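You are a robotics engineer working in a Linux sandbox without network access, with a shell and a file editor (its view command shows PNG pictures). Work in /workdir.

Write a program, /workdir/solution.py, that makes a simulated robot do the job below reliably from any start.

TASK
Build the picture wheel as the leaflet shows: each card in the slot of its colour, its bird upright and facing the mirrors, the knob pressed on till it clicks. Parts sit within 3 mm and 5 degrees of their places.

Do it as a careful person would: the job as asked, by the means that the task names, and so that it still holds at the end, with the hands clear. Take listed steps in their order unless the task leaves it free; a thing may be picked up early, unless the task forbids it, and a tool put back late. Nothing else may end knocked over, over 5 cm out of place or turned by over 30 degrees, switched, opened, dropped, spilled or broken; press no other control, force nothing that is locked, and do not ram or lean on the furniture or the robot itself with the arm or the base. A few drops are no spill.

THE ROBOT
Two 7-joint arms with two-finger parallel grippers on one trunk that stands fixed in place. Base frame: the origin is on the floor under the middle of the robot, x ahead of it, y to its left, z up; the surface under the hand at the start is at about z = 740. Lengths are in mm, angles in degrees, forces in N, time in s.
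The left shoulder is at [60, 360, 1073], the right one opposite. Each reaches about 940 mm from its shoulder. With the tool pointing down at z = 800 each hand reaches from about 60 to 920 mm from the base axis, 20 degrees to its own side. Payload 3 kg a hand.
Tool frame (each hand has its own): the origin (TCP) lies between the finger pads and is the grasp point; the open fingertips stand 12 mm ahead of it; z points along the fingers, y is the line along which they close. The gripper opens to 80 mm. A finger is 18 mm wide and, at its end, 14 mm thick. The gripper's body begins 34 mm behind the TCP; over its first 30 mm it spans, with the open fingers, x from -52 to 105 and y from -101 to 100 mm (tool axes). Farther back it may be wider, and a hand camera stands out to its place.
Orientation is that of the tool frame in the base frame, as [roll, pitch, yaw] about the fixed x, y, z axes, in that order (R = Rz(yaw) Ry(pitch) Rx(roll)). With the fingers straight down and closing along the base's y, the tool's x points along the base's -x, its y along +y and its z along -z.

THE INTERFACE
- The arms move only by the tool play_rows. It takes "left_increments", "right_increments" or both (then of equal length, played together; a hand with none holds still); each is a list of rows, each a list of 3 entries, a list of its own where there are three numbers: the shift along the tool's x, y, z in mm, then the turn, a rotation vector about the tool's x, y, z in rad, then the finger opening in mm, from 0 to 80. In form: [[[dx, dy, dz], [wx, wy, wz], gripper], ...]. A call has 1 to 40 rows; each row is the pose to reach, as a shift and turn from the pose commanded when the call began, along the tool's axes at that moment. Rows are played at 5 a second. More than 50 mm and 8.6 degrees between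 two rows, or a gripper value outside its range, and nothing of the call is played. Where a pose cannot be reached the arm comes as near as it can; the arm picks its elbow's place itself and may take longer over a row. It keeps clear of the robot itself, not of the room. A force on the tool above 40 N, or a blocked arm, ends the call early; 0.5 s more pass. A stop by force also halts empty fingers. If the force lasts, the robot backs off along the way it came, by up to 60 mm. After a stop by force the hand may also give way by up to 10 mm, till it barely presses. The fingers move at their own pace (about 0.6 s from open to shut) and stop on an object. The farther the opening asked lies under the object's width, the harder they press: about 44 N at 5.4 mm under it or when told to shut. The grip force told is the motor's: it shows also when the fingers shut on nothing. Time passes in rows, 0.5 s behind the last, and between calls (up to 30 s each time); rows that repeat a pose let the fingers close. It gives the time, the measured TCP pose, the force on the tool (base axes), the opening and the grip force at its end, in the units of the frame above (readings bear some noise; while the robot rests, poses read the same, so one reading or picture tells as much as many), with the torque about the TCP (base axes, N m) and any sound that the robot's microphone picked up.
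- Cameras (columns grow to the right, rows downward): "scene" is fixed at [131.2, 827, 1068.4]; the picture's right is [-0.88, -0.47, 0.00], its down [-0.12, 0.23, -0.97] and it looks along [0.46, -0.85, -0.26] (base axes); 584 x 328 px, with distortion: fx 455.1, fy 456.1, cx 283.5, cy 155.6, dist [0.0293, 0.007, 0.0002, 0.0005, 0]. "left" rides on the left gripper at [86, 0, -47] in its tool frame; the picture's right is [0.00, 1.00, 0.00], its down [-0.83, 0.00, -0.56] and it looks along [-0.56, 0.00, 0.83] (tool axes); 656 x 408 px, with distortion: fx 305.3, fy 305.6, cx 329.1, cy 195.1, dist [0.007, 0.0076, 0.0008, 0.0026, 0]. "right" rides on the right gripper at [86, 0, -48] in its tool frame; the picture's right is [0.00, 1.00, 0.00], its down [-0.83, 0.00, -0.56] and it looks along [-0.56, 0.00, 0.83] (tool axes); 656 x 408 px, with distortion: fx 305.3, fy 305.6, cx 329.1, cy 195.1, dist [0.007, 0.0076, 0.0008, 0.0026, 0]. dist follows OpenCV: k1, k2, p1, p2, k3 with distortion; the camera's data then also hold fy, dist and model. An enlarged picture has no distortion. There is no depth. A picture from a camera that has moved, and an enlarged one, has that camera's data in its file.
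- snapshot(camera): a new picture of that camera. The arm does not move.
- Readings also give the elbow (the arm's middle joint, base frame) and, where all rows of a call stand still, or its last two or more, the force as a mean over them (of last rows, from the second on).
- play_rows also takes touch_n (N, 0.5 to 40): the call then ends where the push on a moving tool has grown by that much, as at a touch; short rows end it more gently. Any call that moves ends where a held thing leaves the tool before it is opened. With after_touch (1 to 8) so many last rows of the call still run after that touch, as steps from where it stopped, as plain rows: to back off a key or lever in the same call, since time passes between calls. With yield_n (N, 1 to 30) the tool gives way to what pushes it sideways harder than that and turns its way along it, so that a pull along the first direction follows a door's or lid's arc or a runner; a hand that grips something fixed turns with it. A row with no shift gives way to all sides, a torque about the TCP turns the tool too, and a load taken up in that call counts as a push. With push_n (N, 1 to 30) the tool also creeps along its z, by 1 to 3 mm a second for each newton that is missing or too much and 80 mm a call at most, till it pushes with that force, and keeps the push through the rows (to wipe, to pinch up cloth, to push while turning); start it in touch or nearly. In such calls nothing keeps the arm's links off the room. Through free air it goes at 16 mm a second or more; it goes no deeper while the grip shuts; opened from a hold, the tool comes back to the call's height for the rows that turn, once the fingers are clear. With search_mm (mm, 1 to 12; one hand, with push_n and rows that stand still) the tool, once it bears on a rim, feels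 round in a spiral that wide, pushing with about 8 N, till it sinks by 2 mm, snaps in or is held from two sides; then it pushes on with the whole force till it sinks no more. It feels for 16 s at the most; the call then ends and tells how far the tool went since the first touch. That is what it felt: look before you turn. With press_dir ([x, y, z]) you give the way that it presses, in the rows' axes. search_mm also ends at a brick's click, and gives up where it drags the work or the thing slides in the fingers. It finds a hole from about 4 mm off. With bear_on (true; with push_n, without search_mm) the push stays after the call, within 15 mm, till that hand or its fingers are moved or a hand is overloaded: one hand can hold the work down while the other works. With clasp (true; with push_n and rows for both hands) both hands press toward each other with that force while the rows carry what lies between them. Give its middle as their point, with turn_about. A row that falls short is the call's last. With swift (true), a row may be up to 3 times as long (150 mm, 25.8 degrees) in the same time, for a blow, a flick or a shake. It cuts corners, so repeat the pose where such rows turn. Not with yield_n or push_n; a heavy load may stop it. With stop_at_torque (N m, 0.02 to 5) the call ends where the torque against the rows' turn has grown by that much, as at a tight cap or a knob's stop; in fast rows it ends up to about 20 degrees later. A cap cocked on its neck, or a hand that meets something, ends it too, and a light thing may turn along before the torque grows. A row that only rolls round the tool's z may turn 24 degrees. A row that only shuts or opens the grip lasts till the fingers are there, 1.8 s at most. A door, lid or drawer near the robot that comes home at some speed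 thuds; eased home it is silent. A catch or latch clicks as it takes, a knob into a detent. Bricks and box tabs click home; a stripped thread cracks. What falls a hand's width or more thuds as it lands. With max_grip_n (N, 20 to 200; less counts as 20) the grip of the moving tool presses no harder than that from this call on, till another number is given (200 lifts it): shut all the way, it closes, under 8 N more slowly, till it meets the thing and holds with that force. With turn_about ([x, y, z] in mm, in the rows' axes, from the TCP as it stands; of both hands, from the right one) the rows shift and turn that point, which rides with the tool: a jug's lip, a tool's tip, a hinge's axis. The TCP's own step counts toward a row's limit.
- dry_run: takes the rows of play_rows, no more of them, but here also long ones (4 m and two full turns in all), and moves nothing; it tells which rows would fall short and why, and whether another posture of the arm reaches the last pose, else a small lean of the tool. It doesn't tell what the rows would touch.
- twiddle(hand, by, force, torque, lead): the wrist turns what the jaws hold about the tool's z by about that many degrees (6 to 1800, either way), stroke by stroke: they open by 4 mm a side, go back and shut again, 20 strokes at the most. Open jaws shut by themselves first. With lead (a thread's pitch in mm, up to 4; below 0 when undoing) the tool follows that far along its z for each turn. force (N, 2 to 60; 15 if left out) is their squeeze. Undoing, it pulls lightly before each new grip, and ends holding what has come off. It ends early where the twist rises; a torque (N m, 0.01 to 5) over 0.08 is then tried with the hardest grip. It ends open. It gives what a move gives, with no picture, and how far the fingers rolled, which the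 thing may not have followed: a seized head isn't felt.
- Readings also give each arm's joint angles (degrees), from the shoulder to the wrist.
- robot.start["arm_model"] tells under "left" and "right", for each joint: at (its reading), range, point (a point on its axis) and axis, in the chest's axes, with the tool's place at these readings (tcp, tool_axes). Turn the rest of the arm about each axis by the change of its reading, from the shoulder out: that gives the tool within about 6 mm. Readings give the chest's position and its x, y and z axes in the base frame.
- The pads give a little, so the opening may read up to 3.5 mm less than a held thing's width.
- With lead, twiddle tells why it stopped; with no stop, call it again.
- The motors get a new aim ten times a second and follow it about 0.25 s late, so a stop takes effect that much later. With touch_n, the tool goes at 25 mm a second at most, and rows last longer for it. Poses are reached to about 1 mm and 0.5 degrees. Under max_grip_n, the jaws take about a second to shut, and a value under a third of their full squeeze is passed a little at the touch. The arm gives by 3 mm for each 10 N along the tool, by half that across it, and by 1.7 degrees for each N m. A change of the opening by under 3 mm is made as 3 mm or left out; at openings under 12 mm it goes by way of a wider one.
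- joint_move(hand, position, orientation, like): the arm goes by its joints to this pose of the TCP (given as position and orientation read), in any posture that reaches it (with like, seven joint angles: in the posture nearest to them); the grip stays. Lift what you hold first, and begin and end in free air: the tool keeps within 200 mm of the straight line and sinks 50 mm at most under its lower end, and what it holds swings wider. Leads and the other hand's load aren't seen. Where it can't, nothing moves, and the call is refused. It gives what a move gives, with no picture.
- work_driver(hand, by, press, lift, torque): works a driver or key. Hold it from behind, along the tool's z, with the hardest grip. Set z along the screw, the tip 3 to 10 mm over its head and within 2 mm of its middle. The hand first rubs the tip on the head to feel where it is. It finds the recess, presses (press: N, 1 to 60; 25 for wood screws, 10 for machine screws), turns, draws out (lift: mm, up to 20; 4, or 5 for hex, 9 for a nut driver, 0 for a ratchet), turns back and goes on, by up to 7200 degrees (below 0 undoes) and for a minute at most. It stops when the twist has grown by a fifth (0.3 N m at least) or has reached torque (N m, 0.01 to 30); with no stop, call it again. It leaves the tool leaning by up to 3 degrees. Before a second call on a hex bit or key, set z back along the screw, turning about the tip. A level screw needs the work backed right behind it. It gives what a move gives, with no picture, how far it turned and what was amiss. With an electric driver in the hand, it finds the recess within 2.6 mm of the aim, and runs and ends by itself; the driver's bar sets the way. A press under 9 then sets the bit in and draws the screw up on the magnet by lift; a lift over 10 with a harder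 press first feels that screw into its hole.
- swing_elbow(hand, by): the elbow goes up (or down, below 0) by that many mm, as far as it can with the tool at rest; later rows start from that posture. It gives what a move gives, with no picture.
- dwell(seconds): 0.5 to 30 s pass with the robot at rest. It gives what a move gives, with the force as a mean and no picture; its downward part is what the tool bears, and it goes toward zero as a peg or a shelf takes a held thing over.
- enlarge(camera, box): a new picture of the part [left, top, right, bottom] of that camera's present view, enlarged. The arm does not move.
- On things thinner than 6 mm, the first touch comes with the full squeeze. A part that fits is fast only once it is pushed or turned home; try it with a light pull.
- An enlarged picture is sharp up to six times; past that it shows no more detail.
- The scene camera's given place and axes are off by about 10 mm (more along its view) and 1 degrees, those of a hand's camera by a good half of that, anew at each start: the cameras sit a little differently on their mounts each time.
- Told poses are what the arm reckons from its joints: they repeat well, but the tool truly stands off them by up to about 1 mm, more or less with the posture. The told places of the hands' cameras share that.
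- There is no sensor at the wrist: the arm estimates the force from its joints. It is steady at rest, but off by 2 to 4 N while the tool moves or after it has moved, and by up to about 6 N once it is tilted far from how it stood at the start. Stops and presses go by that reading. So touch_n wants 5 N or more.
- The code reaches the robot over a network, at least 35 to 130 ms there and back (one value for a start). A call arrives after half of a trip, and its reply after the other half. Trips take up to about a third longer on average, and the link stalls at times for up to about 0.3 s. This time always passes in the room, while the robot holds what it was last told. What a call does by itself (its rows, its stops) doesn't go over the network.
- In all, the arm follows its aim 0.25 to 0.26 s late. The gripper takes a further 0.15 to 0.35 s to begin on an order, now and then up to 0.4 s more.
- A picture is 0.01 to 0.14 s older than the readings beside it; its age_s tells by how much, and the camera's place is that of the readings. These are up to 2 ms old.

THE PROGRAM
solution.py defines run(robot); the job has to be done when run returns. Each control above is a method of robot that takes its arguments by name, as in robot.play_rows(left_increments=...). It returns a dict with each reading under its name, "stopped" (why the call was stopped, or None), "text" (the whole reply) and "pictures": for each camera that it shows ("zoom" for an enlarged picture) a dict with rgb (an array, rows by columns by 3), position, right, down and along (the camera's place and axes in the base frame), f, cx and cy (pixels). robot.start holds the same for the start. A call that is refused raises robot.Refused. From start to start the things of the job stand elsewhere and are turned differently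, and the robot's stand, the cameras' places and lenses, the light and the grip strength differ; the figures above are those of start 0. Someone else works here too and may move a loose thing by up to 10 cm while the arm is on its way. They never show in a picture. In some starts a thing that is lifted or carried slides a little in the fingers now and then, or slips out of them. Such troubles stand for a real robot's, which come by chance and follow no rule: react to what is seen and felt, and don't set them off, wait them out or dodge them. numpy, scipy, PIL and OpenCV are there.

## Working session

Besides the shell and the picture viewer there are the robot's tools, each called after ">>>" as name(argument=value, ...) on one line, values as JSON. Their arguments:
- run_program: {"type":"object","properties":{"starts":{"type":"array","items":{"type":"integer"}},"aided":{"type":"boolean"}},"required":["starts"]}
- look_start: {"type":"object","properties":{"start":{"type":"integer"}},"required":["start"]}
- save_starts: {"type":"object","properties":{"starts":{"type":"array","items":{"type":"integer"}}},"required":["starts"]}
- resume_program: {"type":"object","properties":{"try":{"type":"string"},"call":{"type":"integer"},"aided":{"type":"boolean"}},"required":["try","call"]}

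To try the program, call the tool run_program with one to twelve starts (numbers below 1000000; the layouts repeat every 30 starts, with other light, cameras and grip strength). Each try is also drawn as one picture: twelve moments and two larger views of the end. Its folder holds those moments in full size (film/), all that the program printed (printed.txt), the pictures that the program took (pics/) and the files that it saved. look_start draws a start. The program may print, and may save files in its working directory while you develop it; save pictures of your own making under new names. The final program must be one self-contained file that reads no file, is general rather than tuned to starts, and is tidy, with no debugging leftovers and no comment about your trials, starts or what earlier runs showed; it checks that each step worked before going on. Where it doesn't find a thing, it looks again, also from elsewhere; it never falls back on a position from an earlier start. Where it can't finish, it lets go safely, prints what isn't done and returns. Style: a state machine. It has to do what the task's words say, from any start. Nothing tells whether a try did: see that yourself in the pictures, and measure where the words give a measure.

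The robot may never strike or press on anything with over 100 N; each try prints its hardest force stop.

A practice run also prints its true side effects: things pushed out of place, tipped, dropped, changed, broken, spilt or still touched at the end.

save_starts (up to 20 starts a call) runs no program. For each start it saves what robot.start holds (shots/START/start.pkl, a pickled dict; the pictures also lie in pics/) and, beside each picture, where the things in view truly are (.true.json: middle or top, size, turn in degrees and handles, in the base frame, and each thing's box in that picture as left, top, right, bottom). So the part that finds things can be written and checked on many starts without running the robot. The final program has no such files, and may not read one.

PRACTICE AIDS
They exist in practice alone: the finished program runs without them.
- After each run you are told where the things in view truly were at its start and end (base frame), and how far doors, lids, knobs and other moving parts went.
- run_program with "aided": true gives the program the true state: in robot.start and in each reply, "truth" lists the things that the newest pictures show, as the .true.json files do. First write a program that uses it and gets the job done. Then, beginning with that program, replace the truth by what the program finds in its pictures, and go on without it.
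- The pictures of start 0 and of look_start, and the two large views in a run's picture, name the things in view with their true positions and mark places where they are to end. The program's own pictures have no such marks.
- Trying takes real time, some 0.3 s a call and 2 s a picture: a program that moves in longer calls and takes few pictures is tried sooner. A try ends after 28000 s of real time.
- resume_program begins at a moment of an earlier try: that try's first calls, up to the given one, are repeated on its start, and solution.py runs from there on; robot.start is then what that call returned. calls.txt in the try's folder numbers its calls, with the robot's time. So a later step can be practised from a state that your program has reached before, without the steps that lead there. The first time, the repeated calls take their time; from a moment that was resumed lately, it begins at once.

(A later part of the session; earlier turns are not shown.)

```bash
cd /workdir && cat src/d_fit.py src/e_find.py
```

```text
# ---------------------------------------------------------------- fitting outlines to pictures

EDGE_DOUBT = 0.0006  # blur and glare make an outline look wider or narrower by about this angle (rad)


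class Mount:
    """Where a camera sits on its hand, and how that hand's readings lie in the common frame."""

    def __init__(self, picture, tcp):
        self.told = camera_axes(picture).T @ (np.asarray(picture["position"]) - tcp)
        self.reset()

    def reset(self):
        self.place, self.axes, self.offset = self.told, np.eye(3), np.zeros(3)


def camera_axes(picture):
    left, _, right = np.linalg.svd(np.column_stack([picture[k] for k in ("right", "down", "along")]))
    return left @ right


class View:
    """An undistorted picture with its camera; hidden lists the bodies known to stand in the way."""

    def __init__(self, picture, tcp, mount, hidden=()):
        self.rgb = cv2.GaussianBlur(np.asarray(picture["rgb"], np.float32), (0, 0), 0.6)
        self.f, self.middle = picture["f"], np.array([picture["cx"], picture["cy"]])
        self.told, self.tcp, self.mount, self.hidden = camera_axes(picture), np.asarray(tcp, float), mount, list(hidden)
        self.size = np.array(self.rgb.shape[1::-1])
        self.error = np.zeros(6)

    @property
    def place(self):
        return self.tcp + self.mount.offset + self.told @ self.mount.place + self.error[:3]

    @property
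    def axes(self):
        return Rotation.from_rotvec(self.error[3:]).as_matrix() @ self.told @ self.mount.axes

    def project(self, points):
        local = (np.asarray(points, float) - self.place) @ self.axes
        return self.middle + self.f * local[..., :2] / np.maximum(local[..., 2:], 1.0)

    def rays(self, pixels):
        flat = (np.asarray(pixels, float) - self.middle) / self.f
        return np.concatenate([flat, np.ones_like(flat[..., :1])], -1) @ self.axes.T

    def on_level(self, pixels, z):
        rays = self.rays(pixels)
        return self.place + rays * (z - self.place[2]) / np.minimum(rays[..., 2:], -1e-3)

    def scale(self, point):
        """Pixels to the millimetre at a point."""
        return self.f / max((point - self.place) @ self.axes[:, 2], 20.0)

    def shows(self, pixels, margin=3):
        return np.all((pixels >= margin) & (pixels <= self.size - 1 - margin), axis=-1)

    def colours(self, pixels):
        grid = np.asarray(pixels, np.float32)
        rows = grid.reshape(grid.shape[0], -1, 2)
        found = cv2.remap(self.rgb, rows, None, cv2.INTER_LINEAR, borderMode=cv2.BORDER_REPLICATE)
        return found.reshape(grid.shape[:-1] + (3,))


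class Body:
    """Shapes at a pose. slack says how far that may be off: mm along and degrees about its axes."""

    def __init__(self, shapes, at, slack=(0,) * 6):
        self.shapes, self.pose, self.slack = shapes, np.array(at, float), np.array(slack, float)
        self.quality, self.support = 0.0, 0

    @property
    def place(self):
        return self.pose[:3, 3]


def unhidden(eye, points, bodies, but=None):
    """Which points an eye sees past the solids of these bodies."""
    seen = np.ones(len(points), bool)
    lengths = np.linalg.norm(points - eye, axis=1)
    reach = 1 - 0.8 / lengths
    for body in bodies:
        back = inverse(body.pose)
        start = carry(back, eye)
        rays = carry(back, points) - start
        centres = np.array([shape.centre for shape in body.shapes]) - start
        misses = np.sum(centres ** 2, axis=1) - np.max((rays @ centres.T / lengths[:, None]) ** 2, axis=0, initial=0)
        for shape, miss in zip(body.shapes, misses):
            if shape is but or shape.planes is None or miss > shape.radius ** 2:
                continue
            rate = rays @ shape.planes[:, :3].T
            cut = -(shape.planes[:, :3] @ start + shape.planes[:, 3]) / np.where(np.abs(rate) < 1e-9, 1e-9, rate)
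            enter = np.where(rate < -1e-9, cut, 0.0).max(axis=1)
            leave = np.where(rate >= -1e-9, cut, np.inf).min(axis=1)
            seen &= ~((enter < leave) & (enter < reach))
    return seen


def outline(view, body, others):
    """Samples of a body's visible outline: for each shape its points, pixels and outward normals."""
    eye, found = view.place, []
    for shape in body.shapes:
        if shape.mark is None:
            continue
        points = carry(body.pose, shape.points)
        if ((points - eye) @ view.axes[:, 2]).min() < 15:
            continue
        if shape.facing is not None and angle(body.pose[:3, :3] @ shape.facing, eye - points[0]) > 80:
            continue
        pixels = view.project(points)
        first = cv2.convexHull(pixels.astype(np.float32), returnPoints=False)[:, 0]
        second = np.roll(first, -1)
        sides = pixels[second] - pixels[first]
        lengths = np.linalg.norm(sides, axis=1) + 1e-9
        count = int(np.clip(lengths.sum() / 5, 20, 120))
        cuts = np.maximum(np.round(lengths / lengths.sum() * count), lengths > 2.5).astype(int)
        if cuts.sum() < 16:
            cuts = np.maximum(cuts, 1)
        side = np.repeat(np.arange(len(first)), cuts)
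        share = np.concatenate([(np.arange(n) + 0.5) / n for n in cuts if n])[:, None]
        samples = points[first[side]] * (1 - share) + points[second[side]] * share
        normals = sides[side][:, ::-1] * (1, -1) / lengths[side, None]
        spots = view.project(samples)
        normals *= np.sign(np.sum(normals * (spots - pixels.mean(axis=0)), axis=1))[:, None]
        keep = view.shows(spots)
        keep[keep] = unhidden(eye, samples[keep], [body] + others + view.hidden, but=shape)
        if keep.any():
            found.append((shape, samples[keep], spots[keep], normals[keep]))
    return found


def edge_profiles(view, mark, spots, normals, reach):
    """Along each normal, from -reach to reach: how well the colours on both sides fit, and the slope."""
    steps = np.arange(-reach - 3, reach + 4)
    grid = spots[:, None] + normals[:, None] * steps[None, :, None]
    aside = 1.3 * normals[:, None, ::-1] * (1, -1)
    colours = (view.colours(grid) + view.colours(grid + aside) + view.colours(grid - aside)) / 3
    if mark == "any":
        contrast = 4 * np.linalg.norm(logs(colours[:, :-4]) - logs(colours[:, 4:]), axis=2)
    else:
        level = cue(mark, colours)
        contrast = level[:, :-4] - level[:, 4:]
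    slope = np.linalg.norm(colours[:, 1:-3] - colours[:, 3:-1], axis=2)
    return np.clip(contrast, 0, 1) * view.shows(grid[:, 2:-2], 1), slope


def best_shift(view, samples, reach):
    """The shift in the picture, up to reach pixels, that lays an outline best on its edges."""
    levels = []
    for shape, _, spots, normals in samples:
        contrast, slope = edge_profiles(view, shape.mark, spots, normals, reach)
        levels.append(contrast * slope / (slope + 6))
    level = np.vstack(levels).astype(np.float32)
    normals = np.vstack([s[3] for s in samples])
    width = 2 * max(1, reach // 16) + 1
    level = cv2.blur(cv2.dilate(level, np.ones((1, width), np.uint8)), (width, 1))
    steps = np.linspace(-reach, reach, min(2 * reach + 1, 41))
    shifts = np.array([(u, v) for u in steps for v in steps if u * u + v * v <= reach * reach])
    index = np.round(normals @ shifts.T).astype(int) + reach + 1
    score = np.take_along_axis(level, index, axis=1).mean(axis=0)
    return shifts[np.argmax(score - 0.03 * np.sum(shifts ** 2, axis=1) / reach ** 2)]


def match_edges(view, samples, window, shift=(0, 0)):
    """For each sample the distance to the best edge within the window, and that edge's worth."""
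    offsets, worths = [], []
    for shape, _, spots, normals in samples:
        lead = normals @ np.asarray(shift, float)
        contrast, slope = edge_profiles(view, shape.mark, spots + normals * lead[:, None], normals, window)
        before, here, after = slope[:, :-2], slope[:, 1:-1], slope[:, 2:]
        worth = contrast[:, 1:-1] * here / (here + 6) * ((here >= before) & (here > after))
        steps = np.arange(-window, window + 1)
        best = np.argmax(worth * np.exp(-0.8 * (steps / window) ** 2), axis=1)
        rows = np.arange(len(best))
        bend = (2 * here - before - after)[rows, best]
        fine = np.clip(0.5 * (after - before)[rows, best] / np.maximum(bend, 1e-3), -0.5, 0.5)
        offsets.append(lead + steps[best] + fine)
        worths.append(worth[rows, best])
    return np.concatenate(offsets), np.concatenate(worths)


def fit(views, bodies, reach=5.0, among=(), loose=0.15, calibrate=None, rounds=6):
    """Moves the bodies, within their slack, till their outlines lie on the edges in all views.

    reach is how far to search at first (mm), among what else may hide them, loose how far each view's
    place may be off (one number, or one for each view). With calibrate, that mount is adjusted too.
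    Each body gets its quality, the share of its outline that lies on an edge, and its support, the
    number of such samples.
    """
    for view in views:
        view.error = np.zeros(6)
    degree = np.radians(1)
    spread = [body.slack * ((1,) * 3 + (degree,) * 3) for body in bodies]
    spread += [np.repeat((each, 0.04 * degree), 3) for each in np.broadcast_to(loose, len(views))]
    spread += [np.repeat((8.0, 1.2 * degree), 3) * (calibrate is not None)]
    moves = 6 * len(spread)
    spread += [[EDGE_DOUBT * view.f for view in views]] * len(bodies)
    spread = np.concatenate(spread) + 1e-7
    total = np.zeros(len(spread))
    for step in range(rounds + 1):
        jacobians, offsets, weights, bounds = [], [], [], []
        for b, body in enumerate(bodies):
            hits = counted = 0
            for v, view in enumerate(views):
                samples = outline(view, body, [other for other in (*bodies, *among) if other is not body])
                if not samples:
                    continue
                scale = view.scale(body.place)
                window = int(max(3, round(np.clip(0.5 * reach * scale, 4, 14) * 0.6 ** step)))
                shift = best_shift(view, samples, int(np.clip(reach * scale, 4, 90))) if step == 0 else (0, 0)
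                offset, worth = match_edges(view, samples, window, shift)
                bias = np.clip(np.median(offset), -1.5 * EDGE_DOUBT * view.f, 1.5 * EDGE_DOUBT * view.f)
                hits += np.sum((worth > 0.15) & (np.abs(offset - bias) < max(1.3, 0.2 * scale)))
                counted += len(offset)
                points, spots, normals = (np.vstack([s[k] for s in samples]) for k in (1, 2, 3))
                depth = (points - view.place) @ view.axes[:, 2]
                outward = np.sum(normals * (spots - view.middle), axis=1)
                pull = np.column_stack([view.f * normals, -outward]) @ view.axes.T / depth[:, None]
                swing = np.cross(points - view.place, pull)
                jacobian = np.zeros((len(points), len(spread)))
                jacobian[:, 6 * b:6 * b + 3] = pull @ body.pose[:3, :3]
                jacobian[:, 6 * b + 3:6 * b + 6] = np.cross(points - body.place, pull) @ body.pose[:3, :3]
                column = 6 * (len(bodies) + v)
                jacobian[:, column:column + 6] = -np.hstack([pull, swing])
                jacobian[:, moves - 6:moves] = -np.hstack([pull @ view.told, swing @ view.axes])
                jacobian[:, moves + b * len(views) + v] = 1
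                jacobians.append(jacobian)
                offsets.append(offset)
                weights.append(np.where(worth > 0.1, worth, 0) * min(1.0, 80 / len(offset)) * 2)
                bounds.append(np.full(len(offset), max(0.7, 0.25 * window, 0.08 * scale)))
            body.quality, body.support = hits / max(counted, 12), int(hits)
        if step == rounds or not jacobians:
            return bodies[0]
        jacobian = np.vstack(jacobians) * spread
        offset, weight, bound = np.concatenate(offsets), np.concatenate(weights), np.concatenate(bounds)
        robust = np.ones(len(offset)) if step == 0 else 1 / (1 + (offset / (3 * bound)) ** 2)
        for _ in range(5):
            weighted = jacobian.T * (weight * robust)
            change = np.linalg.solve(weighted @ jacobian + np.eye(len(spread)), weighted @ offset - total)
            robust = 1 / (1 + ((offset - jacobian @ change) / (2 * bound)) ** 2) ** 2
        total[:moves] += change[:moves]
        change = (change * spread)[:moves].reshape(-1, 6)
        for body, move in zip(bodies, change):
            body.pose = body.pose @ pose(move[:3], Rotation.from_rotvec(move[3:]).as_matrix())
        for view, move in zip(views, change[len(bodies):]):
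            view.error += move
        if calibrate is not None:
            calibrate.place = calibrate.place + change[-1, :3]
            calibrate.axes = calibrate.axes @ Rotation.from_rotvec(change[-1, 3:]).as_matrix()


# ---------------------------------------------------------------- finding things in one picture

WORKSPACE = ((230.0, 960.0), (-620.0, 620.0))
LEAFLET_WIDTH = 420.0
GOOD = 0.5


def stain(name, rgb):
    """How much each pixel, from 0 to 1, has the colour of the named thing."""
    if name in COLOURS:
        return cue(name, rgb)
    log = logs(rgb)
    warm, blue, light = log[..., 0] - log[..., 1], log[..., 2] - log[..., 1], rgb.max(axis=-1)
    table = (warm < 0.02) & (warm > -0.42) & (blue < 0.1) & (blue > -0.42)
    usual = np.median(light[table]) if table.mean() > 0.03 else 120.0
    brass = (blue < -0.8) & (warm > 0.15) & (warm < 0.75)
    if name == "table":
        found = table
    elif name == "paper":
        found = (np.abs(warm - 0.04) < 0.1) & (np.abs(blue + 0.02) < 0.12) & (light > 1.2 * usual)
    elif name == "foot":
        found = (warm > 0.3) & (warm < 0.85) & (blue > -0.85) & (blue < -0.15) & (light < 1.6 * usual)
    elif name == "bearing":
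        found = brass
    elif name == "knob":
        found = (warm > 0.8) & (blue > -0.6) & (blue < 0.15)
    else:
        found = (light < 1.15 * usual) & (warm > -0.02) & (warm < 0.4) & (blue > -0.28) & (blue < 0.3)
        found |= brass & (name == "drum")
    return found.astype(np.float32)


def from_above(view, picture, z, cell):
    """A one-channel picture laid onto a level: the map, where it is known, and its cells' places."""
    xs, ys = (np.arange(low, high, cell) for low, high in WORKSPACE)
    places = np.stack([*np.meshgrid(xs, ys, indexing="ij"), np.full((len(xs), len(ys)), z)], axis=-1)
    pixels = view.project(places).astype(np.float32)
    known = view.shows(pixels, 0) & ((places - view.place) @ view.axes[:, 2] > 20)
    return cv2.remap(picture, pixels, None, cv2.INTER_LINEAR) * known, known, places


def disc_filter(radius):
    steps = np.arange(-int(radius) - 1, int(radius) + 2)
    kernel = (np.hypot(*np.meshgrid(steps, steps)) <= radius).astype(np.float32)
    return kernel / kernel.sum()


def spots_of(view, name, z, radius, count):
    """Places on a level where a round patch of the thing's colour stands out, the best first."""
    cell = max(1.5, radius / 12)
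    picture = stain(name, view.rgb)
    if name in COLOURS:
        picture = cv2.GaussianBlur(picture, (0, 0), 1.5)
    laid, _, places = from_above(view, picture, z, cell)
    inner, outer = (cv2.filter2D(laid, -1, disc_filter(radius * k / cell)) for k in (1, 1.4))
    score = inner - (1.96 * outer - inner) / 0.96
    found = []
    while len(found) < count and score.max() > (0.012 if name in COLOURS else 0.15):
        row, column = np.unravel_index(np.argmax(score), score.shape)
        found.append(places[row, column])
        cv2.circle(score, (int(column), int(row)), int(1.3 * radius / cell), 0.0, -1)
    return found


def red_first(views, platter, hidden):
    """Turns a platter's pose by eighths till its slots have their colours; tells how well they do."""
    rim = box((-5.5, 5.5), np.linspace(-20, 20, 6), (SLOT_DEPTH,))
    votes, seen = np.zeros((8, 8)), np.zeros(8)
    for view in views:
        for k, slot in enumerate(SLOTS):
            points = carry(platter.pose @ slot, rim)
            points = points[view.shows(view.project(points)) & unhidden(view.place, points, hidden + view.hidden)]
            if len(points):
                rgb = view.colours(view.project(points))
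                votes[k] += [cue(colour, rgb).sum() for colour in COLOURS]
                seen[k] += len(points)
    scores = [np.trace(np.roll(votes, -k, axis=0)) for k in range(8)]
    platter.pose = platter.pose @ pose(axes=turn(Z, -45 * int(np.argmax(scores))))
    return max(scores) / max(seen.sum(), 12)


def find_leaflet(views, table):
    """A wedge that holds the standing leaflet, from the near edge of its paper; None if unseen."""
    points = []
    for view in views:
        paper = cv2.morphologyEx(stain("paper", view.rgb), cv2.MORPH_OPEN, np.ones((3, 3), np.uint8))
        laid, _, places = from_above(view, paper, table, 3.0)
        green = from_above(view, stain("table", view.rgb), table, 3.0)[0]
        before = cv2.blur(green, (1, 5), anchor=(0, 4))
        edge = (np.roll(laid, -2, axis=0) > 0.5) & (before > 0.7)
        edge[-2:] = False
        points.append(places[edge])
    points = np.vstack(points)[:, :2]
    best, most = None, 40
    for heading in np.arange(-40, 40.1, 1.0):
        depth = points @ toward(heading)[:2]
        counts, bounds = np.histogram(depth, np.arange(300, 1100, 4.0))
        counts = np.convolve(counts, np.ones(2), "valid")
        if counts.max() > most:
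            best, most = (heading, bounds[np.argmax(counts) + 1]), counts.max()
    if best is None:
        return None
    local = points @ turn(Z, best[0])[:2, :2]
    along = np.sort(local[np.abs(local[:, 0] - best[1]) < 6, 1])
    counts = np.searchsorted(along, along + LEAFLET_WIDTH + 8) - np.arange(len(along))
    low, high = np.percentile(along[np.argmax(counts):][:counts.max()], (1, 99))
    spare = max(10.0, LEAFLET_WIDTH - (high - low))
    ends = (low - spare, high + spare)
    wedge = np.vstack([box((0, 200), ends, (0,)), box((170, 200), ends, (268,))])
    return Body([Shape(wedge)], pose(toward(best[0]) * best[1] + Z * table, turn(Z, best[0])))


def clutter(view, tool, inner, outer, table):
    """How much of the fingers' sweep the picture shows on sharp edges (pegs, holders) or on a board too high for them."""
    side = [(x, s * y, 12.0) for s in (1, -1) for x in np.linspace(-10.5, 10.5, 15) for y in np.arange(inner, outer, 1.2)]
    points = carry(tool, side)
    pixels = np.vstack([view.project(points * (1, 1, 0) + Z * (table + z)) for z in (BOARD, 2 * BOARD)])
    step = max(1.5, 0.5 * view.scale(tool[:3, 3]))
    around = logs(view.colours(pixels[:, None] + np.array([(1, 0), (-1, 0), (0, 1), (0, -1)]) * step))
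    slope = np.hypot(*(np.abs(around[:, k] - around[:, k + 1]).max(axis=1) for k in (0, 2)))
    board = (stain("table", view.colours(pixels)) == 0) & (points[:, 2].min() < table + BOARD + 0.7)
    return float(np.mean((slope > 0.2) | board))


def find_hole(view, centre):
    """The direction in which the knob's hole opens and how plainly it shows in this view."""
    eye = unit(view.place - centre)
    ways = sphere(1.0, 900)
    ways = ways[ways @ eye > np.cos(np.radians(66))]
    for spacing in (None, 2.5, 1.0):
        if spacing is not None:
            steps = np.radians(spacing) * np.arange(-3, 4)
            ways = (box(steps, steps, (1,)) / np.sqrt(1 + np.add.outer(steps ** 2, steps ** 2).reshape(-1, 1))) @ align(Z, best).T
        across = np.cross(ways, unit(np.cross(eye, (0.3, 0.5, 0.8))))
        across /= np.linalg.norm(across, axis=1, keepdims=True)
        frames = np.stack([across, np.cross(ways, across), ways], axis=1)
        levels = []
        for radius, height in ((1.4, 10.0), (2.7, 10.0), (5.6, 10.6)):
            points = centre + ring(radius, height, 16) @ frames
            seen = unhidden(view.place, points.reshape(-1, 3), view.hidden).reshape(-1, 16)
            seen &= (points - centre) @ eye > 2
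            levels.append(np.where(seen, logs(view.colours(view.project(points)))[..., 0], np.nan))
        step = np.minimum(levels[2] - np.fmax(levels[0], levels[1]), 1.0)
        usable = np.isfinite(step).sum(axis=1) >= 11
        ranked = np.sort(np.where(np.isfinite(step), step, 0.3), axis=1)
        score = np.where(usable, 0.6 * ranked[:, :6].mean(axis=1) + 0.4 * ranked.mean(axis=1), -1)
        best = ways[np.argmax(score)]
    return best, float(score.max())
```

```bash
cd /workdir && cat src/f_hand.py src/g_scene.py
```

```text
# ---------------------------------------------------------------- moving a hand

WRIST, APPROACH = 150.0, 35.0


class Trouble(Exception):
    """A step did not go as it should."""


class Hand:
    """One arm with its gripper and camera. All hands share one list, whose item is the last reading."""

    def __init__(self, robot, name, readings):
        self.robot, self.name, self.readings = robot, name, readings
        self.side = 1 if name == "left" else -1
        self.shoulder = np.add(robot.start["chest position"], robot.start["arm_model"][name]["point"][0])
        picture = robot.start["pictures"][name]
        self.mount = Mount(picture, np.array(self.read("position")))
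        self.lens = self.tool[:3, :3].T @ camera_axes(picture)
        self.f, self.middle = picture["f"], np.array([picture["cx"], picture["cy"]])
        self.size = np.array(picture["rgb"].shape[1::-1])
        self.opening = 80.0
        self.part, self.hold, self.hold_width = None, None, 0.0
        self.clicked = False

    def read(self, key):
        return self.readings[0][f"{self.name}_{key}"]

    @property
    def tool(self):
        axes = Rotation.from_euler("xyz", self.read("orientation"), degrees=True).as_matrix()
        return pose(self.read("position") + self.mount.offset, axes)

    @property
    def width(self):
        return self.read("grip_width")

    @property
    def eye(self):
        """The camera's pose in the tool frame."""
        return pose(self.lens @ self.mount.place, self.lens @ self.mount.axes)

    @property
    def load(self):
        """The pose of the part in the fingers."""
        return self.tool @ self.hold

    def shapes(self):
        """Gripper and load, in the tool frame."""
        held = [shape.moved(self.hold, False) for shape in MODELS[self.part]] if self.part else []
        return fingers(max(self.width, self.opening)) + PALM + held

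    def body(self):
        return Body(fingers(self.width) + PALM, self.tool)

    def heading(self, at):
        return bearing_of(at[:3, 3] - self.shoulder)

    def roll(self, at):
        """How far a pose turns the last joint from the middle of its range."""
        return wrap(yaw_of(at) - self.heading(at) + 45 * self.side)

    def swing(self, start, end):
        """The change of yaw between two poses, the way round that the wrist allows."""
        return self.roll(end) - self.roll(start) + self.heading(end) - self.heading(start)

    def strain(self, at):
        """By how many millimetres and degrees a pose lies outside what the arm does with ease."""
        arm = carry(at, -Z * 207) - self.shoulder
        length = np.linalg.norm(arm - 88 * unit(arm - at[:3, 2] * (arm @ at[:3, 2])))
        return max(0, 290 - length, length - 706) + max(0, abs(self.roll(at)) - WRIST)

    def play(self, rows, **options):
        try:
            reply = self.robot.play_rows(**{f"{self.name}_increments": rows}, **options)
        except self.robot.Refused as refusal:
            raise Trouble(f"a move was refused: {refusal}") from refusal
        self.readings[0] = reply
        self.clicked |= any(sound in str(reply.get("heard")) for sound in ("snap", "click"))
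        if self.part and self.opening == 0 and self.width < 0.5 * self.hold_width:
            part, self.part = self.part, None
            raise Trouble(f"the {part} slipped out of the fingers")
        return reply["stopped"]

    def between(self, start, end, shares):
        """Poses on the way from start to end."""
        swing = self.swing(start, end)
        rest = Rotation.from_matrix(start[:3, :3].T @ turn(Z, -swing) @ end[:3, :3]).as_rotvec()
        return [pose(start[:3, 3] + share * (end[:3, 3] - start[:3, 3]),
                     turn(Z, share * swing) @ start[:3, :3] @ Rotation.from_rotvec(share * rest).as_matrix())
                for share in shares]

    def move(self, *targets, step=40.0, rest=0, **options):
        """Goes through the poses in straight lines, step mm a row; tells why it stopped, if it did."""
        path, last = [], self.tool
        for target in targets:
            swing = self.swing(last, target)
            bend = twist(pose(axes=turn(Z, swing)) @ last, target)
            count = int(np.ceil(max(gap(last, target) / step, (abs(swing) + bend) / 8.0, 1e-3)))
            path += self.between(last, target, np.arange(1, count + 1) / count)
            last = target
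        path += [last] * rest
        origin = self.tool
        while path:
            rows = []
            while path and len(rows) < 40 and (not rows or abs(self.swing(origin, path[0])) < 150):
                last = path.pop(0)
                change = inverse(origin) @ last
                rows.append([change[:3, 3].tolist(), Rotation.from_matrix(change[:3, :3]).as_rotvec().tolist(), self.opening])
            stopped = self.play(rows, **options)
            if stopped:
                return stopped
            origin = last
        return None

    def reach(self, *targets, within=5.0):
        """Like move, through free air: the last pose has to be reached."""
        for _ in range(2):
            stopped = self.move(*targets)
            if gap(self.tool, targets[-1]) < within and twist(self.tool, targets[-1]) < 0.6 * within:
                return
            if stopped:
                break
            targets = targets[-1:]
        raise Trouble(f"the {self.name} hand did not get where it should")

    def elbow_astray(self):
        joints = self.read("joint angles")
        return max(abs(joints[2]), abs(joints[4]) - 80) > (70 if self.part else 30)

    def raise_elbow(self):
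        """Brings the arm back to its plain posture, the elbow on top, from which it creeps away as it works."""
        like = [-self.side * self.heading(self.tool), 20, 0, 120, 0, 50, self.side * self.roll(self.tool) - 45]
        with contextlib.suppress(self.robot.Refused):
            self.readings[0] = self.robot.joint_move(hand=self.name, position=self.read("position"),
                                                     orientation=self.read("orientation"), like=like)

    def settle(self, target, within=0.45):
        """Takes out most of what is left between the tool and a pose."""
        for _ in range(4):
            if gap(self.tool, target) < within and twist(self.tool, target) < 0.5:
                return
            far = gap(self.tool, target) > 2 or twist(self.tool, target) > 2
            self.move(self.between(self.tool, target, [1.0 if far else 0.7])[0], step=12)

    def lower(self, target, touch=8.0, step=4.0):
        """Goes slowly to a pose till something is met; tells how far short of the pose that left it."""
        way = unit((target - self.tool)[:3, 3])
        for _ in range(2):
            before = np.array(self.read("wrist_force"))
            stopped = self.move(target, step=step, touch_n=touch)
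            left = (target - self.tool)[:3, 3] @ way
            if not stopped or left < 1.5 or np.linalg.norm(self.read("wrist_force") - before) > 0.5 * touch:
                break
        return left

    def stay(self, rows, **options):
        self.play([[[0.0] * 3, [0.0] * 3, self.opening]] * rows, **options)

    def feel_in(self, force):
        """Feels round for the hole that the load bears on, and pushes it down till it sinks no more."""
        self.stay(2, push_n=force, search_mm=3, press_dir=(self.tool[:3, :3].T @ -Z).tolist())

    def grip(self, opening, force=None):
        self.opening = float(opening)
        self.stay(2, **({"max_grip_n": force} if force else {}))

    def release(self, opening):
        self.part = None
        self.grip(min(opening, 80.0))

    def let_go(self, back=APPROACH):
        self.release(self.width + 13)
        self.move(self.tool @ pose(-Z * back), step=12)

    def vantage(self, point, distance, yaw, pitch):
        """The tool's pose from which the camera looks straight at a point."""
        axes = tool_axes(yaw, pitch)
        return pose(point - axes @ (self.eye[:3, 3] + distance * self.eye[:3, 2]), axes)

    def look(self, point=None, radius=None, hidden=()):
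        """A picture that holds a ball of this radius round a point, or else the whole view."""
        half, middle = self.size / 2, self.size / 2
        if point is not None:
            local = carry(inverse(self.tool @ self.eye), point)
            if local[2] > 20:
                slant = np.linalg.norm(local) / local[2]
                half = half * np.clip(radius * slant * self.f / local[2] / half[1], 1 / 6, 1)
                middle = np.clip(self.middle + self.f * local[:2] / local[2], half, self.size - half)
        corners = np.round(np.concatenate([middle - half, middle + half])).astype(int).tolist()
        picture = self.robot.enlarge(camera=self.name, box=corners)["pictures"]["zoom"]
        return View(picture, self.read("position"), self.mount, [Body(fingers(self.width), self.tool), *hidden])


# ---------------------------------------------------------------- what is known of the table

# For each kind of thing: the height and the radius of its patch of colour, seen from above.
PATCH = {"foot": (8, 58), "platter": (14, 58), "drum": (56, 32), "bearing": (12, 14), "knob": (15, 12),
         **dict.fromkeys(COLOURS, (40, 24))}


class Scene:
    """The poses last measured, and what has been built so far. The foot's yaw is the platter's."""

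    def __init__(self):
        self.table, self.leaflet = 740.0, None
        self.at, self.built = {}, []
        self.wheel_shapes = list(MODELS["foot"])

    @staticmethod
    def on_foot(name):
        """A part's place in the frame of the foot."""
        if name in COLOURS:
            return pose(Z * SEAT["platter"]) @ SLOTS[COLOURS.index(name)]
        return pose(Z * SEAT[name])

    def seat(self, name):
        return self.at["foot"] @ self.on_foot(name)

    def set_built(self, names):
        self.built = list(names)
        self.wheel_shapes = MODELS["foot"] + [shape.moved(self.on_foot(name), name == "platter" or shape.mark == "brass")
                                              for name in self.built for shape in MODELS[name]]

    def wheel(self, slack=0.0):
        """The foot with all that is built on it."""
        at = pose((*self.at["foot"][:2, 3], self.table), turn(Z, bearing_of(self.at["foot"][:3, 0])))
        return Body(self.wheel_shapes, at, (slack, slack, slack / 3, 0.15, 0.15, 2 * slack * ("platter" in self.built)))

    def shapes(self, name):
        return self.wheel_shapes if name == "foot" else MODELS[name] + [HOLDER] * (name in COLOURS)

    def bodies(self, but=None):
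        found = [Body(self.shapes(name), at) for name, at in self.at.items() if name != but and name not in self.built]
        return found + [self.leaflet] * (self.leaflet is not None)

    def obstacles(self, but=None):
        return np.vstack([cloud(body.shapes, body.pose) for body in self.bodies(but)] + [np.zeros((1, 3))])

    def lies(self, name, spot):
        """The ways in which a thing may lie near a spot, as bodies to be fitted."""
        if name == "foot":
            height, slack = 0, (12, 12, 3, 0.1, 0.1, 8)
            ways = [turn(Z, yaw) for yaw in ((0, 15, 30) if "platter" in self.built else (0,))]
        elif name == "knob":
            height, slack, ways = 16, (12, 12, 6, 0, 0, 0), [np.eye(3)]
        elif name == "bearing":
            height, slack = 11, (12, 12, 6, 15, 15, 0)
            ways = [np.eye(3)] + [turn(toward(heading), 35) for heading in range(0, 360, 60)]
        elif name in COLOURS:
            height, slack, ways = BOARD, (15, 15, 0.7, 1, 2, 12), [turn(Z, yaw) for yaw in (172, 188)]
        else:
            tilt = 7 if name == "drum" else 2
            height, slack, ways = 5, (12, 12, 4, tilt, tilt, 10), [turn(Z, yaw) for yaw in (0, 11, 22, 34)]
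        return [Body(self.shapes(name), pose((*spot[:2], self.table + height), axes), slack) for axes in ways]

    def recognise(self, views, name, bodies, reach):
        """The best fit of any of these bodies to the views."""
        among = self.bodies(but=name)
        best = max((fit(views, [body], reach, among, rounds=4) for body in bodies), key=lambda body: body.quality)
        fit(views, [best], 1.5, among, loose=0.4, rounds=4)
        if name == "platter" or (name == "foot" and "platter" in self.built):
            lift = self.on_foot("platter") if name == "foot" else pose()
            platter = Body(MODELS["platter"], best.pose @ lift)
            best.quality *= red_first(views, platter, among + [best]) > 0.3
            best.pose = platter.pose @ inverse(lift)
        return best

    def sightings(self, view, name):
        """What may be the thing in a wide view, the likeliest first."""
        kind = "platter" if name == "foot" and "platter" in self.built else name
        height, radius = PATCH[kind]
        spots = spots_of(view, kind, self.table + height + (SEAT["platter"] if kind != name else 0), radius, 5)
        spots = [spot for spot in spots if unhidden(view.place, spot[None], self.bodies(but=name))[0]]
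        found = [self.recognise([view], name, self.lies(name, spot), 16) for spot in spots]
        return sorted((body for body in found if body.quality > 0.3), key=lambda body: -body.quality)

    def seated_fit(self, views, name):
        """The part as the views show it, in its place on the wheel or caught a little above it."""
        built = self.built
        self.set_built([each for each in built if each != name])
        wheel = fit(views, [self.wheel(1.5)], 4, self.bodies(but="foot") + [Body(MODELS[name], self.seat(name))], loose=0.6)
        if wheel.quality > GOOD:
            self.at["foot"] = wheel.pose
        seat = self.seat(name)
        if name in COLOURS:
            home = [Body(MODELS[name], seat @ pose(axes=turn(Y, lean)), (0.4, 0.8, 0.5, 1, 2, 1)) for lean in (0, -5, 5)]
            high = [Body(MODELS[name], shifted(seat, Z * up), (1.5, 2, 2, 4, 3, 3)) for up in (4, 9)]
        else:
            turns = [turn(Z, yaw) for yaw in {"platter": (0, 15, 30), "drum": (0, 15, 30)}.get(name, (0,))]
            tilt, spin = (0, 0) if name == "knob" else (1.5, 6)
            home = [Body(MODELS[name], seat @ pose(axes=each), (0.7, 0.7, 2, tilt, tilt, spin)) for each in turns]
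            high = [Body(MODELS[name], seat @ pose(Z * up, each), (1.5, 1.5, 5, 2 * tilt, 2 * tilt, spin))
                    for up in {"knob": (5, 10), "drum": (11, 22, 50)}.get(name, (15, 30, 45, 60, 75)) for each in turns]
        part = self.recognise(views, name, home, 3)
        if part.quality < 0.7:
            other = self.recognise(views, name, high, 6)
            part = other if other.quality > part.quality + 0.08 else part
        self.set_built(built)
        return part

    def is_seated(self, name, part):
        off = carry(inverse(self.seat(name)), part.place)
        upright = name == "knob" or angle(part.pose[:3, 2], Z) < (8 if name in COLOURS else 4)
        return part.quality > GOOD and upright and np.hypot(*off[:2]) < 2.5 and off[2] < 2.2
```

```bash
cd /workdir && sed -n 1,330p src/h_job.py
```

```text
# ---------------------------------------------------------------- the job

ORDER = ("bearing", "platter", "drum") + COLOURS + ("knob",)
# For each part: the grasp point's height in its frame, its width there, the opening and the force.
GRASPS = {"bearing": (8.5, 28, 42, 30), "platter": (25, 30, 46, 50), "drum": (46, 67, 80, 40), "knob": (7.0, 24, 38, 60),
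          **dict.fromkeys(COLOURS, (47, 3, 16, 30))}
LOOKOUTS = ((640, 240), (520, 0), (450, 400), (760, 420), (760, 60), (400, 180))
MOST_LEAN = 24.0
# Ways in which the knob's hole may face, in the tool frame, for one handing over to make it face down.
EASY_HOLES = [turn(axis, by) @ -Z for axis in (X, -X, -Y) for by in range(0, 61, 10)]
HEADROOM = 133.0
MEETING = np.array([480.0, 0.0, 250.0])
FIRST_SLOT = 67.5
MOST_TRIES = 10


class Job:
    """The state machine. Each state is a method that returns the next one, or None at the end."""

    def __init__(self, robot):
        readings = [robot.start]
        self.left, self.right = Hand(robot, "left", readings), Hand(robot, "right", readings)
        self.scene = Scene()
        self.name, self.hand, self.other = "foot", self.right, self.left
        self.tries = dict.fromkeys(("foot",) + ORDER, 0)
        self.calibrated = self.hole_seen = self.wheel_lost = self.on_wheel = False
        self.reviewed = set()
        self.views, self.blocked = [], []

    def run(self, state=None):
        state = state or self.survey
        while state is not None:
            try:
                state = state()
            except Trouble as trouble:
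                print(f"{self.name}: {trouble}")
                self.tries[self.name] += 1
                state = self.recover if self.tries[self.name] < MOST_TRIES else self.give_up
                if self.tries[self.name] > MOST_TRIES + 1:
                    state = self.report

    # ------------------------------------------------------------ getting about

    def partner(self, hand):
        return self.left if hand is self.right else self.right

    def room(self, hand, poses, partner=True):
        """How far the hand, at these poses, stays from the leaflet and the other hand."""
        tall = [self.partner(hand).body()] * partner + [self.scene.leaflet] * (self.scene.leaflet is not None)
        points = np.vstack([cloud(body.shapes, body.pose) for body in tall] + [np.zeros((1, 3))])
        shapes = hand.shapes()
        return min(clearance(shapes, at, points) for at in poses)

    def raised(self, hand, at):
        return shifted(at, Z * max(0.0, self.scene.table + HEADROOM - lowest(hand.shapes(), at)))

    def travel(self, hand, target, within=5.0):
        """Up, over all that stands on the table, and down again; the other hand makes way."""
        if gap(hand.tool, target) < 12 and twist(hand.tool, target) < 8:
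            return hand.reach(target, within=within)
        aloft = shifted(self.raised(hand, pose(hand.tool[:3, 3] - Z * 50, tool_axes(yaw_of(hand.tool)))), Z * 50)
        if hand.elbow_astray() and self.room(hand, [aloft]) > 35 and hand.strain(aloft) == 0:
            hand.reach(self.raised(hand, hand.tool), aloft, within=20)
            hand.raise_elbow()
        start, end, partner = self.raised(hand, hand.tool), self.raised(hand, target), self.partner(hand)
        crossing = hand.side * (end[1, 3] - partner.tool[1, 3]) < 120 and not partner.part
        if crossing or self.room(hand, [end]) < min(12 if partner.part else 25, self.room(hand, [end], False)):
            self.park(partner)
        wanted, ways = min(20, self.room(hand, [start, end]) - 2), []
        for detour in (0, 60, -60, 120, 200):
            via = self.raised(hand, shifted(hand.between(start, end, [0.5])[0], (-detour, 0.3 * abs(detour) * hand.side, 0.3 * detour)))
            on_way = hand.between(start, via, (0.35, 0.7, 1)) + hand.between(via, end, (0.3, 0.65))
            strain = max(map(hand.strain, on_way)) - max(hand.strain(start), hand.strain(end))
            ways.append((max(0, wanted - self.room(hand, on_way)) + 0.2 * max(0, strain - 10), via))
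            if ways[-1][0] == 0:
                break
        return hand.reach(start, min(ways, key=lambda way: way[0])[1], end, target, within=within)

    def park(self, hand):
        self.travel(hand, pose((450, 480 * hand.side, self.scene.table + 300), tool_axes(0)), within=40)

    def vantages(self, hand, point, yaws, distance=240, pitch=-3, thing=None):
        """Poses that look at a point from these yaws (mirrored for the left hand), past what hides the thing."""
        poses = [self.raised(hand, hand.vantage(point, distance, -hand.side * yaw, pitch)) for yaw in yaws]
        poses = [at for at in poses if hand.strain(at) == 0] or [at for at in sorted(poses, key=hand.strain) if hand.strain(at) < 25]
        poses = [at for at in poses if self.room(hand, [at]) > 30] or [at for at in poses if self.room(hand, [at], False) > 15]
        bodies = self.scene.bodies(but=thing) if thing else []
        return [at for at in poses if unhidden((at @ hand.eye)[:3, 3], point[None], bodies)[0]] or poses

    def look_from(self, hand, at, point, radius):
        self.travel(hand, at, within=30)
        return hand.look(point, radius, [self.partner(hand).body()])

    def view_of(self, hand, point, radius, yaws, distance=240, pitch=-3):
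        """A picture of a point from the first of these yaws that has room."""
        for further in (0, -50, 60):
            for at in self.vantages(hand, point, yaws, distance + further, pitch + abs(further) / 5)[:1]:
                return self.look_from(hand, at, point if radius else None, radius)
        raise Trouble("there is no room to look")

    def take_post(self, yaw=90):
        """Brings the free hand to where it sees the wheel from the side."""
        other, tip = self.other, carry(self.scene.at["foot"], Z * TIP_HEIGHT)
        posts = [other.vantage(tip, distance, -yaw * other.side, 40) for distance in (360, 400, 440)]
        if min(gap(other.tool, post) for post in posts) > 20:
            self.travel(other, max(posts, key=lambda post: min(30, self.room(other, [self.raised(other, post)]))), within=30)

    def watch(self, point, radius, yaw=90):
        self.take_post(yaw)
        return self.other.look(point, radius, [self.hand.body()])

    # ------------------------------------------------------------ finding things

    def measure(self, hand, name, rough):
        """Looks at a thing from two sides and notes its pose; tells whether it is there."""
        point = middle_of(name, rough)
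        yaws = (-5, 55, 120, -45, 180) if name in COLOURS else (0, 75, 130, -45, 180)
        extent = EXTENT["platter" if name == "foot" and "platter" in self.scene.built else name]
        poses = self.vantages(hand, point, yaws, 240 + 40 * (extent > 60), thing=name)
        self.views = [self.look_from(hand, at, point, extent + 14) for at in poses[:2]]
        if not self.views:
            return False
        bodies = self.scene.lies(name, rough[:3, 3])
        bodies.append(Body(bodies[0].shapes, rough, bodies[0].slack))
        body = self.scene.recognise(self.views, name, bodies, 12)
        if body.quality > GOOD:
            self.scene.at[name] = body.pose
        return body.quality > GOOD

    def overlook(self, hand, point):
        return self.view_of(hand, point, None, (0, 40, 90, 140), 440, -12)

    def find(self, hand, name):
        """Measures a thing where it was seen last, or else looks all over the table for it."""
        last = self.scene.at.get(name)
        if last is not None and self.measure(hand, name, last):
            return
        if name != "foot":
            self.scene.at.pop(name, None)
        for x, y in ([] if last is None else [last[:2, 3] * (1, hand.side)]) + list(LOOKOUTS):
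            for at in self.vantages(hand, np.array([x, y * hand.side, self.scene.table]), (0, 40, 90, 140), 440, -12)[:1]:
                for body in self.scene.sightings(self.look_from(hand, at, None, None), name)[:2]:
                    if self.measure(hand, name, body.pose):
                        return
        raise Trouble(f"the {name} is nowhere to be seen")

    def note_cards(self, view):
        """Notes the cards that a wide view shows, so that the hand keeps clear of them."""
        for colour in COLOURS:
            if colour not in self.scene.built:
                seen = self.scene.sightings(view, colour)
                if seen and seen[0].quality > GOOD:
                    self.scene.at[colour] = seen[0].pose

    # ------------------------------------------------------------ states: getting to know the table

    def survey(self):
        scene = self.scene
        overviews = {}
        for hand in (self.left, self.right):
            hand.mount.reset()
            overviews[hand] = self.overlook(hand, np.array([640, 240 * hand.side, scene.table]))
        scene.leaflet = find_leaflet(overviews.values(), scene.table)
        scene.at.pop("foot", None)
        seen = [body for view in overviews.values() for body in scene.sightings(view, "foot")]
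        if seen:
            scene.at["foot"] = max(seen, key=lambda body: body.quality).pose
        self.calibrate(self.right)
        reference = scene.at["foot"]
        self.calibrate(self.left)
        if gap(reference, scene.at["foot"]) > 5:
            raise Trouble("the two hands do not see the foot in the same place")
        self.left.mount.offset = reference[:3, 3] - scene.at["foot"][:3, 3]
        scene.at["foot"], scene.table = reference, reference[2, 3]
        scene.leaflet = find_leaflet(overviews.values(), scene.table)
        for hand, name in ((self.left, "platter"), (self.left, "bearing"), (self.right, "drum"), (self.right, "knob")):
            for body in scene.sightings(overviews[hand], name)[:1]:
                scene.at[name] = body.pose
        self.note_cards(overviews[self.right])
        self.calibrated = True
        return self.next_step

    def calibrate(self, hand):
        """Finds how the camera sits on the hand, from views of the foot from all round."""
        self.park(self.partner(hand))
        if "foot" not in self.scene.at:
            self.find(hand, "foot")
        point = middle_of("foot", self.scene.at["foot"])
        views = []
        for yaw, pitch, distance in ((-45, 0, 270), (0, -15, 270), (50, 20, 280), (90, 40, 330), (135, -5, 260), (190, -20, 270)):
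            at = self.raised(hand, hand.vantage(point, distance, -hand.side * yaw, pitch))
            if self.room(hand, [at]) > 25 and hand.strain(at) < 10:
                views.append(self.look_from(hand, at, point, EXTENT["foot"] + 15))
        foot = Body(MODELS["foot"], self.scene.at["foot"], (15, 15, 6, 0.1, 0.1, 0))
        for reach in (30, 4, 1.5):
            fit(views, [foot], reach, self.scene.bodies(but="foot"), loose=0.3, calibrate=hand.mount)
        if foot.quality < 0.75 or len(views) < 4:
            raise Trouble(f"the {hand.name} camera could not be calibrated")
        self.scene.at["foot"] = foot.pose

    def next_step(self):
        scene = self.scene
        undone = [name for name in ORDER if name not in scene.built]
        stage = undone[0] if undone else "end"
        self.hand, self.other = (self.left, self.right) if stage in ("bearing", "platter") else (self.right, self.left)
        if stage in ("knob", "end") and stage not in self.reviewed:
            self.reviewed.add(stage)
            return self.review
        if not undone:
            return self.finish
        self.name = stage
        if self.other.side * (self.other.tool[1, 3] - scene.at["foot"][1, 3]) < 200:
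            self.park(self.other)
        if self.on_wheel:
            return self.check
        if stage in COLOURS and abs(wrap(bearing_of(-scene.seat(stage)[:3, 0]))) > 100:
            return self.turn_wheel
        return self.locate

    # ------------------------------------------------------------ states: taking a part

    def locate(self):
        scene, name = self.scene, self.name
        if name == "drum":
            cards = [scene.at[colour][:3, 3] for colour in COLOURS if colour in scene.at]
            if 0 < len(cards) < len(COLOURS):
                point = np.median(cards, axis=0)
                self.note_cards(self.view_of(self.hand, point, 150, (0, 30, -30, 60), 340))
        self.find(self.hand, name)
        if name == "knob":
            self.seek_hole()
        return self.grasp

    def note_hole(self, view, centre):
        """Turns the knob's pose to where a view shows its hole, if it does."""
        way, plainness = find_hole(view, centre)
        if plainness > 0.4:
            self.scene.at["knob"], self.hole_seen = pose(centre, align(-Z, way)), True
        return plainness > 0.4

    def seek_hole(self):
        centre = self.scene.at["knob"][:3, 3]
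        if any(self.note_hole(view, centre) for view in self.views) or self.hole_seen:
            return
        for at in self.vantages(self.hand, centre, (190, 110, 30, -50), 260, 18, "knob"):
            view = self.look_from(self.hand, at, centre, EXTENT["knob"])
            ball = fit([view], [Body(MODELS["knob"], pose(centre), (1, 1, 1, 0, 0, 0))], 3)
            if self.note_hole(view, ball.place):
                return

    def grasps(self):
        """Poses of the tool on the part, each with how poorly it serves the step that follows."""
        name, hand, at = self.name, self.hand, self.scene.at[self.name]
        height = GRASPS[name][0]
        if name == "knob":
            for yaw, pitch in itertools.product(range(0, 360, 5), (0, -15, -30, 12)):
                axes = tool_axes(yaw, pitch)
                if self.hole_seen:
                    hole = axes.T @ -at[:3, 2]
                    cost = min(1.4 * angle(hole, Z), 10 + 1.4 * angle(hole, max(EASY_HOLES, key=hole.dot)), 34) / 3
                else:
                    cost = abs(pitch) / 5
                yield pose(at[:3, 3], axes) @ pose(-Z * height), cost + abs(pitch) / 15
            return
        for yaw in (-90, 90) if name in COLOURS else range(0, 360, 5 if name == "bearing" else 45):
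            grasp = pose(Z * height, tool_axes(yaw))
            seat = self.scene.seat(name) if name != "platter" else pose(self.scene.seat(name)[:3, 3], turn(Z, FIRST_SLOT))
            awkward = name in COLOURS + ("platter",) and abs(hand.roll(seat @ grasp)) > 130
            yield at @ grasp, 30.0 * awkward

    def best_grasp(self):
        name, hand, scene = self.name, self.hand, self.scene
        _, width, opening, _ = GRASPS[name]
        shapes, points = fingers(opening) + PALM, scene.obstacles(but=name)
        nadir = None
        if name in ("bearing", "knob"):
            centre = scene.at[name][:3, 3]
            nadir = self.view_of(hand, centre, 45, (75, 120, 10, 170), 240, -30)
        best, least = None, np.inf
        for tool, cost in self.grasps():
            cost += abs(hand.roll(tool)) / 100 + 2 * hand.strain(tool)
            cost += 40 * sum(gap(tool, at) < 10 and abs(wrap(yaw_of(tool) - yaw_of(at), 180)) < 25 for at in self.blocked)
            cost += 10 * max(0, scene.table + 1.0 - lowest(shapes[:4], tool))
            cost += 2 * max(0, scene.table + 19 - lowest(PALM, tool))
            if cost < least and nadir is not None:
                cost += 150 * clutter(nadir, tool, width / 2 + 3, opening / 2 + 16, scene.table)
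            if cost < least:
                cost += 3 * max(0, 8 - min(clearance(shapes, tool @ pose(-Z * up), points) for up in (0, APPROACH)))
            if cost < least:
                best, least = tool, cost
        return best

    def take(self, hand, hold, standoff):
        """Has a last look at the part, and shuts the fingers on it so that it lies in them at hold."""
        name, scene, partner = self.name, self.scene, self.partner(hand)
        _, width, opening, force = GRASPS[name]
        hand.opening = float(opening)
        self.travel(hand, scene.at[name] @ inverse(hold) @ pose(-Z * standoff))
        view = hand.look(middle_of(name, scene.at[name]), EXTENT[name] + 6, [partner.body()])
        if partner.part:
            slack = (1, 1, 1) + (0.5 * (name != "knob"),) * 3
        else:
            slack = (2, 0.2, 0.2, 0.2, 0.5, 0.5) if name in COLOURS else (2, 2, 0.5 + (name == "knob")) + (0.5 * (name != "knob"),) * 3
        part = fit([view], [Body(scene.shapes(name), scene.at[name], slack)], 4, scene.bodies(but=name))
        if part.quality < 0.8 * GOOD or gap(part.pose, scene.at[name]) > 3 + bool(partner.part):
            raise Trouble(f"the {name} is not where it was")
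        tool = part.pose @ inverse(hold)
        hand.settle(tool @ pose(-Z * (APPROACH - 10)), within=0.7)
        if hand.lower(tool, step=3) > 2.5:
            self.blocked.append(tool)
            raise Trouble(f"the fingers met something on their way to the {name}")
        hand.grip(0, force)
        if not max(1.0, width - 5) < hand.width < width + 2.5:
            raise Trouble(f"the fingers did not close on the {name}")
        hand.part, hand.hold, hand.hold_width = name, hold, hand.width
        del scene.at[name]

    def grasp(self):
        name, hand, scene = self.name, self.hand, self.scene
        if name == "bearing" and scene.at[name][2, 2] < 0:
            scene.at[name] = scene.at[name] @ pose(axes=turn(X, 180))
        self.take(hand, inverse(self.best_grasp()) @ scene.at[name], APPROACH)
        hand.move(shifted(hand.tool, Z * 25), step=8)
        return self.inspect_knob if name == "knob" else self.aim

    # ------------------------------------------------------------ states: a part in the hand

    def refit_load(self, views, wheel=None):
        """Measures how the part lies in the fingers, and the wheel with it; tells how far either moved."""
```

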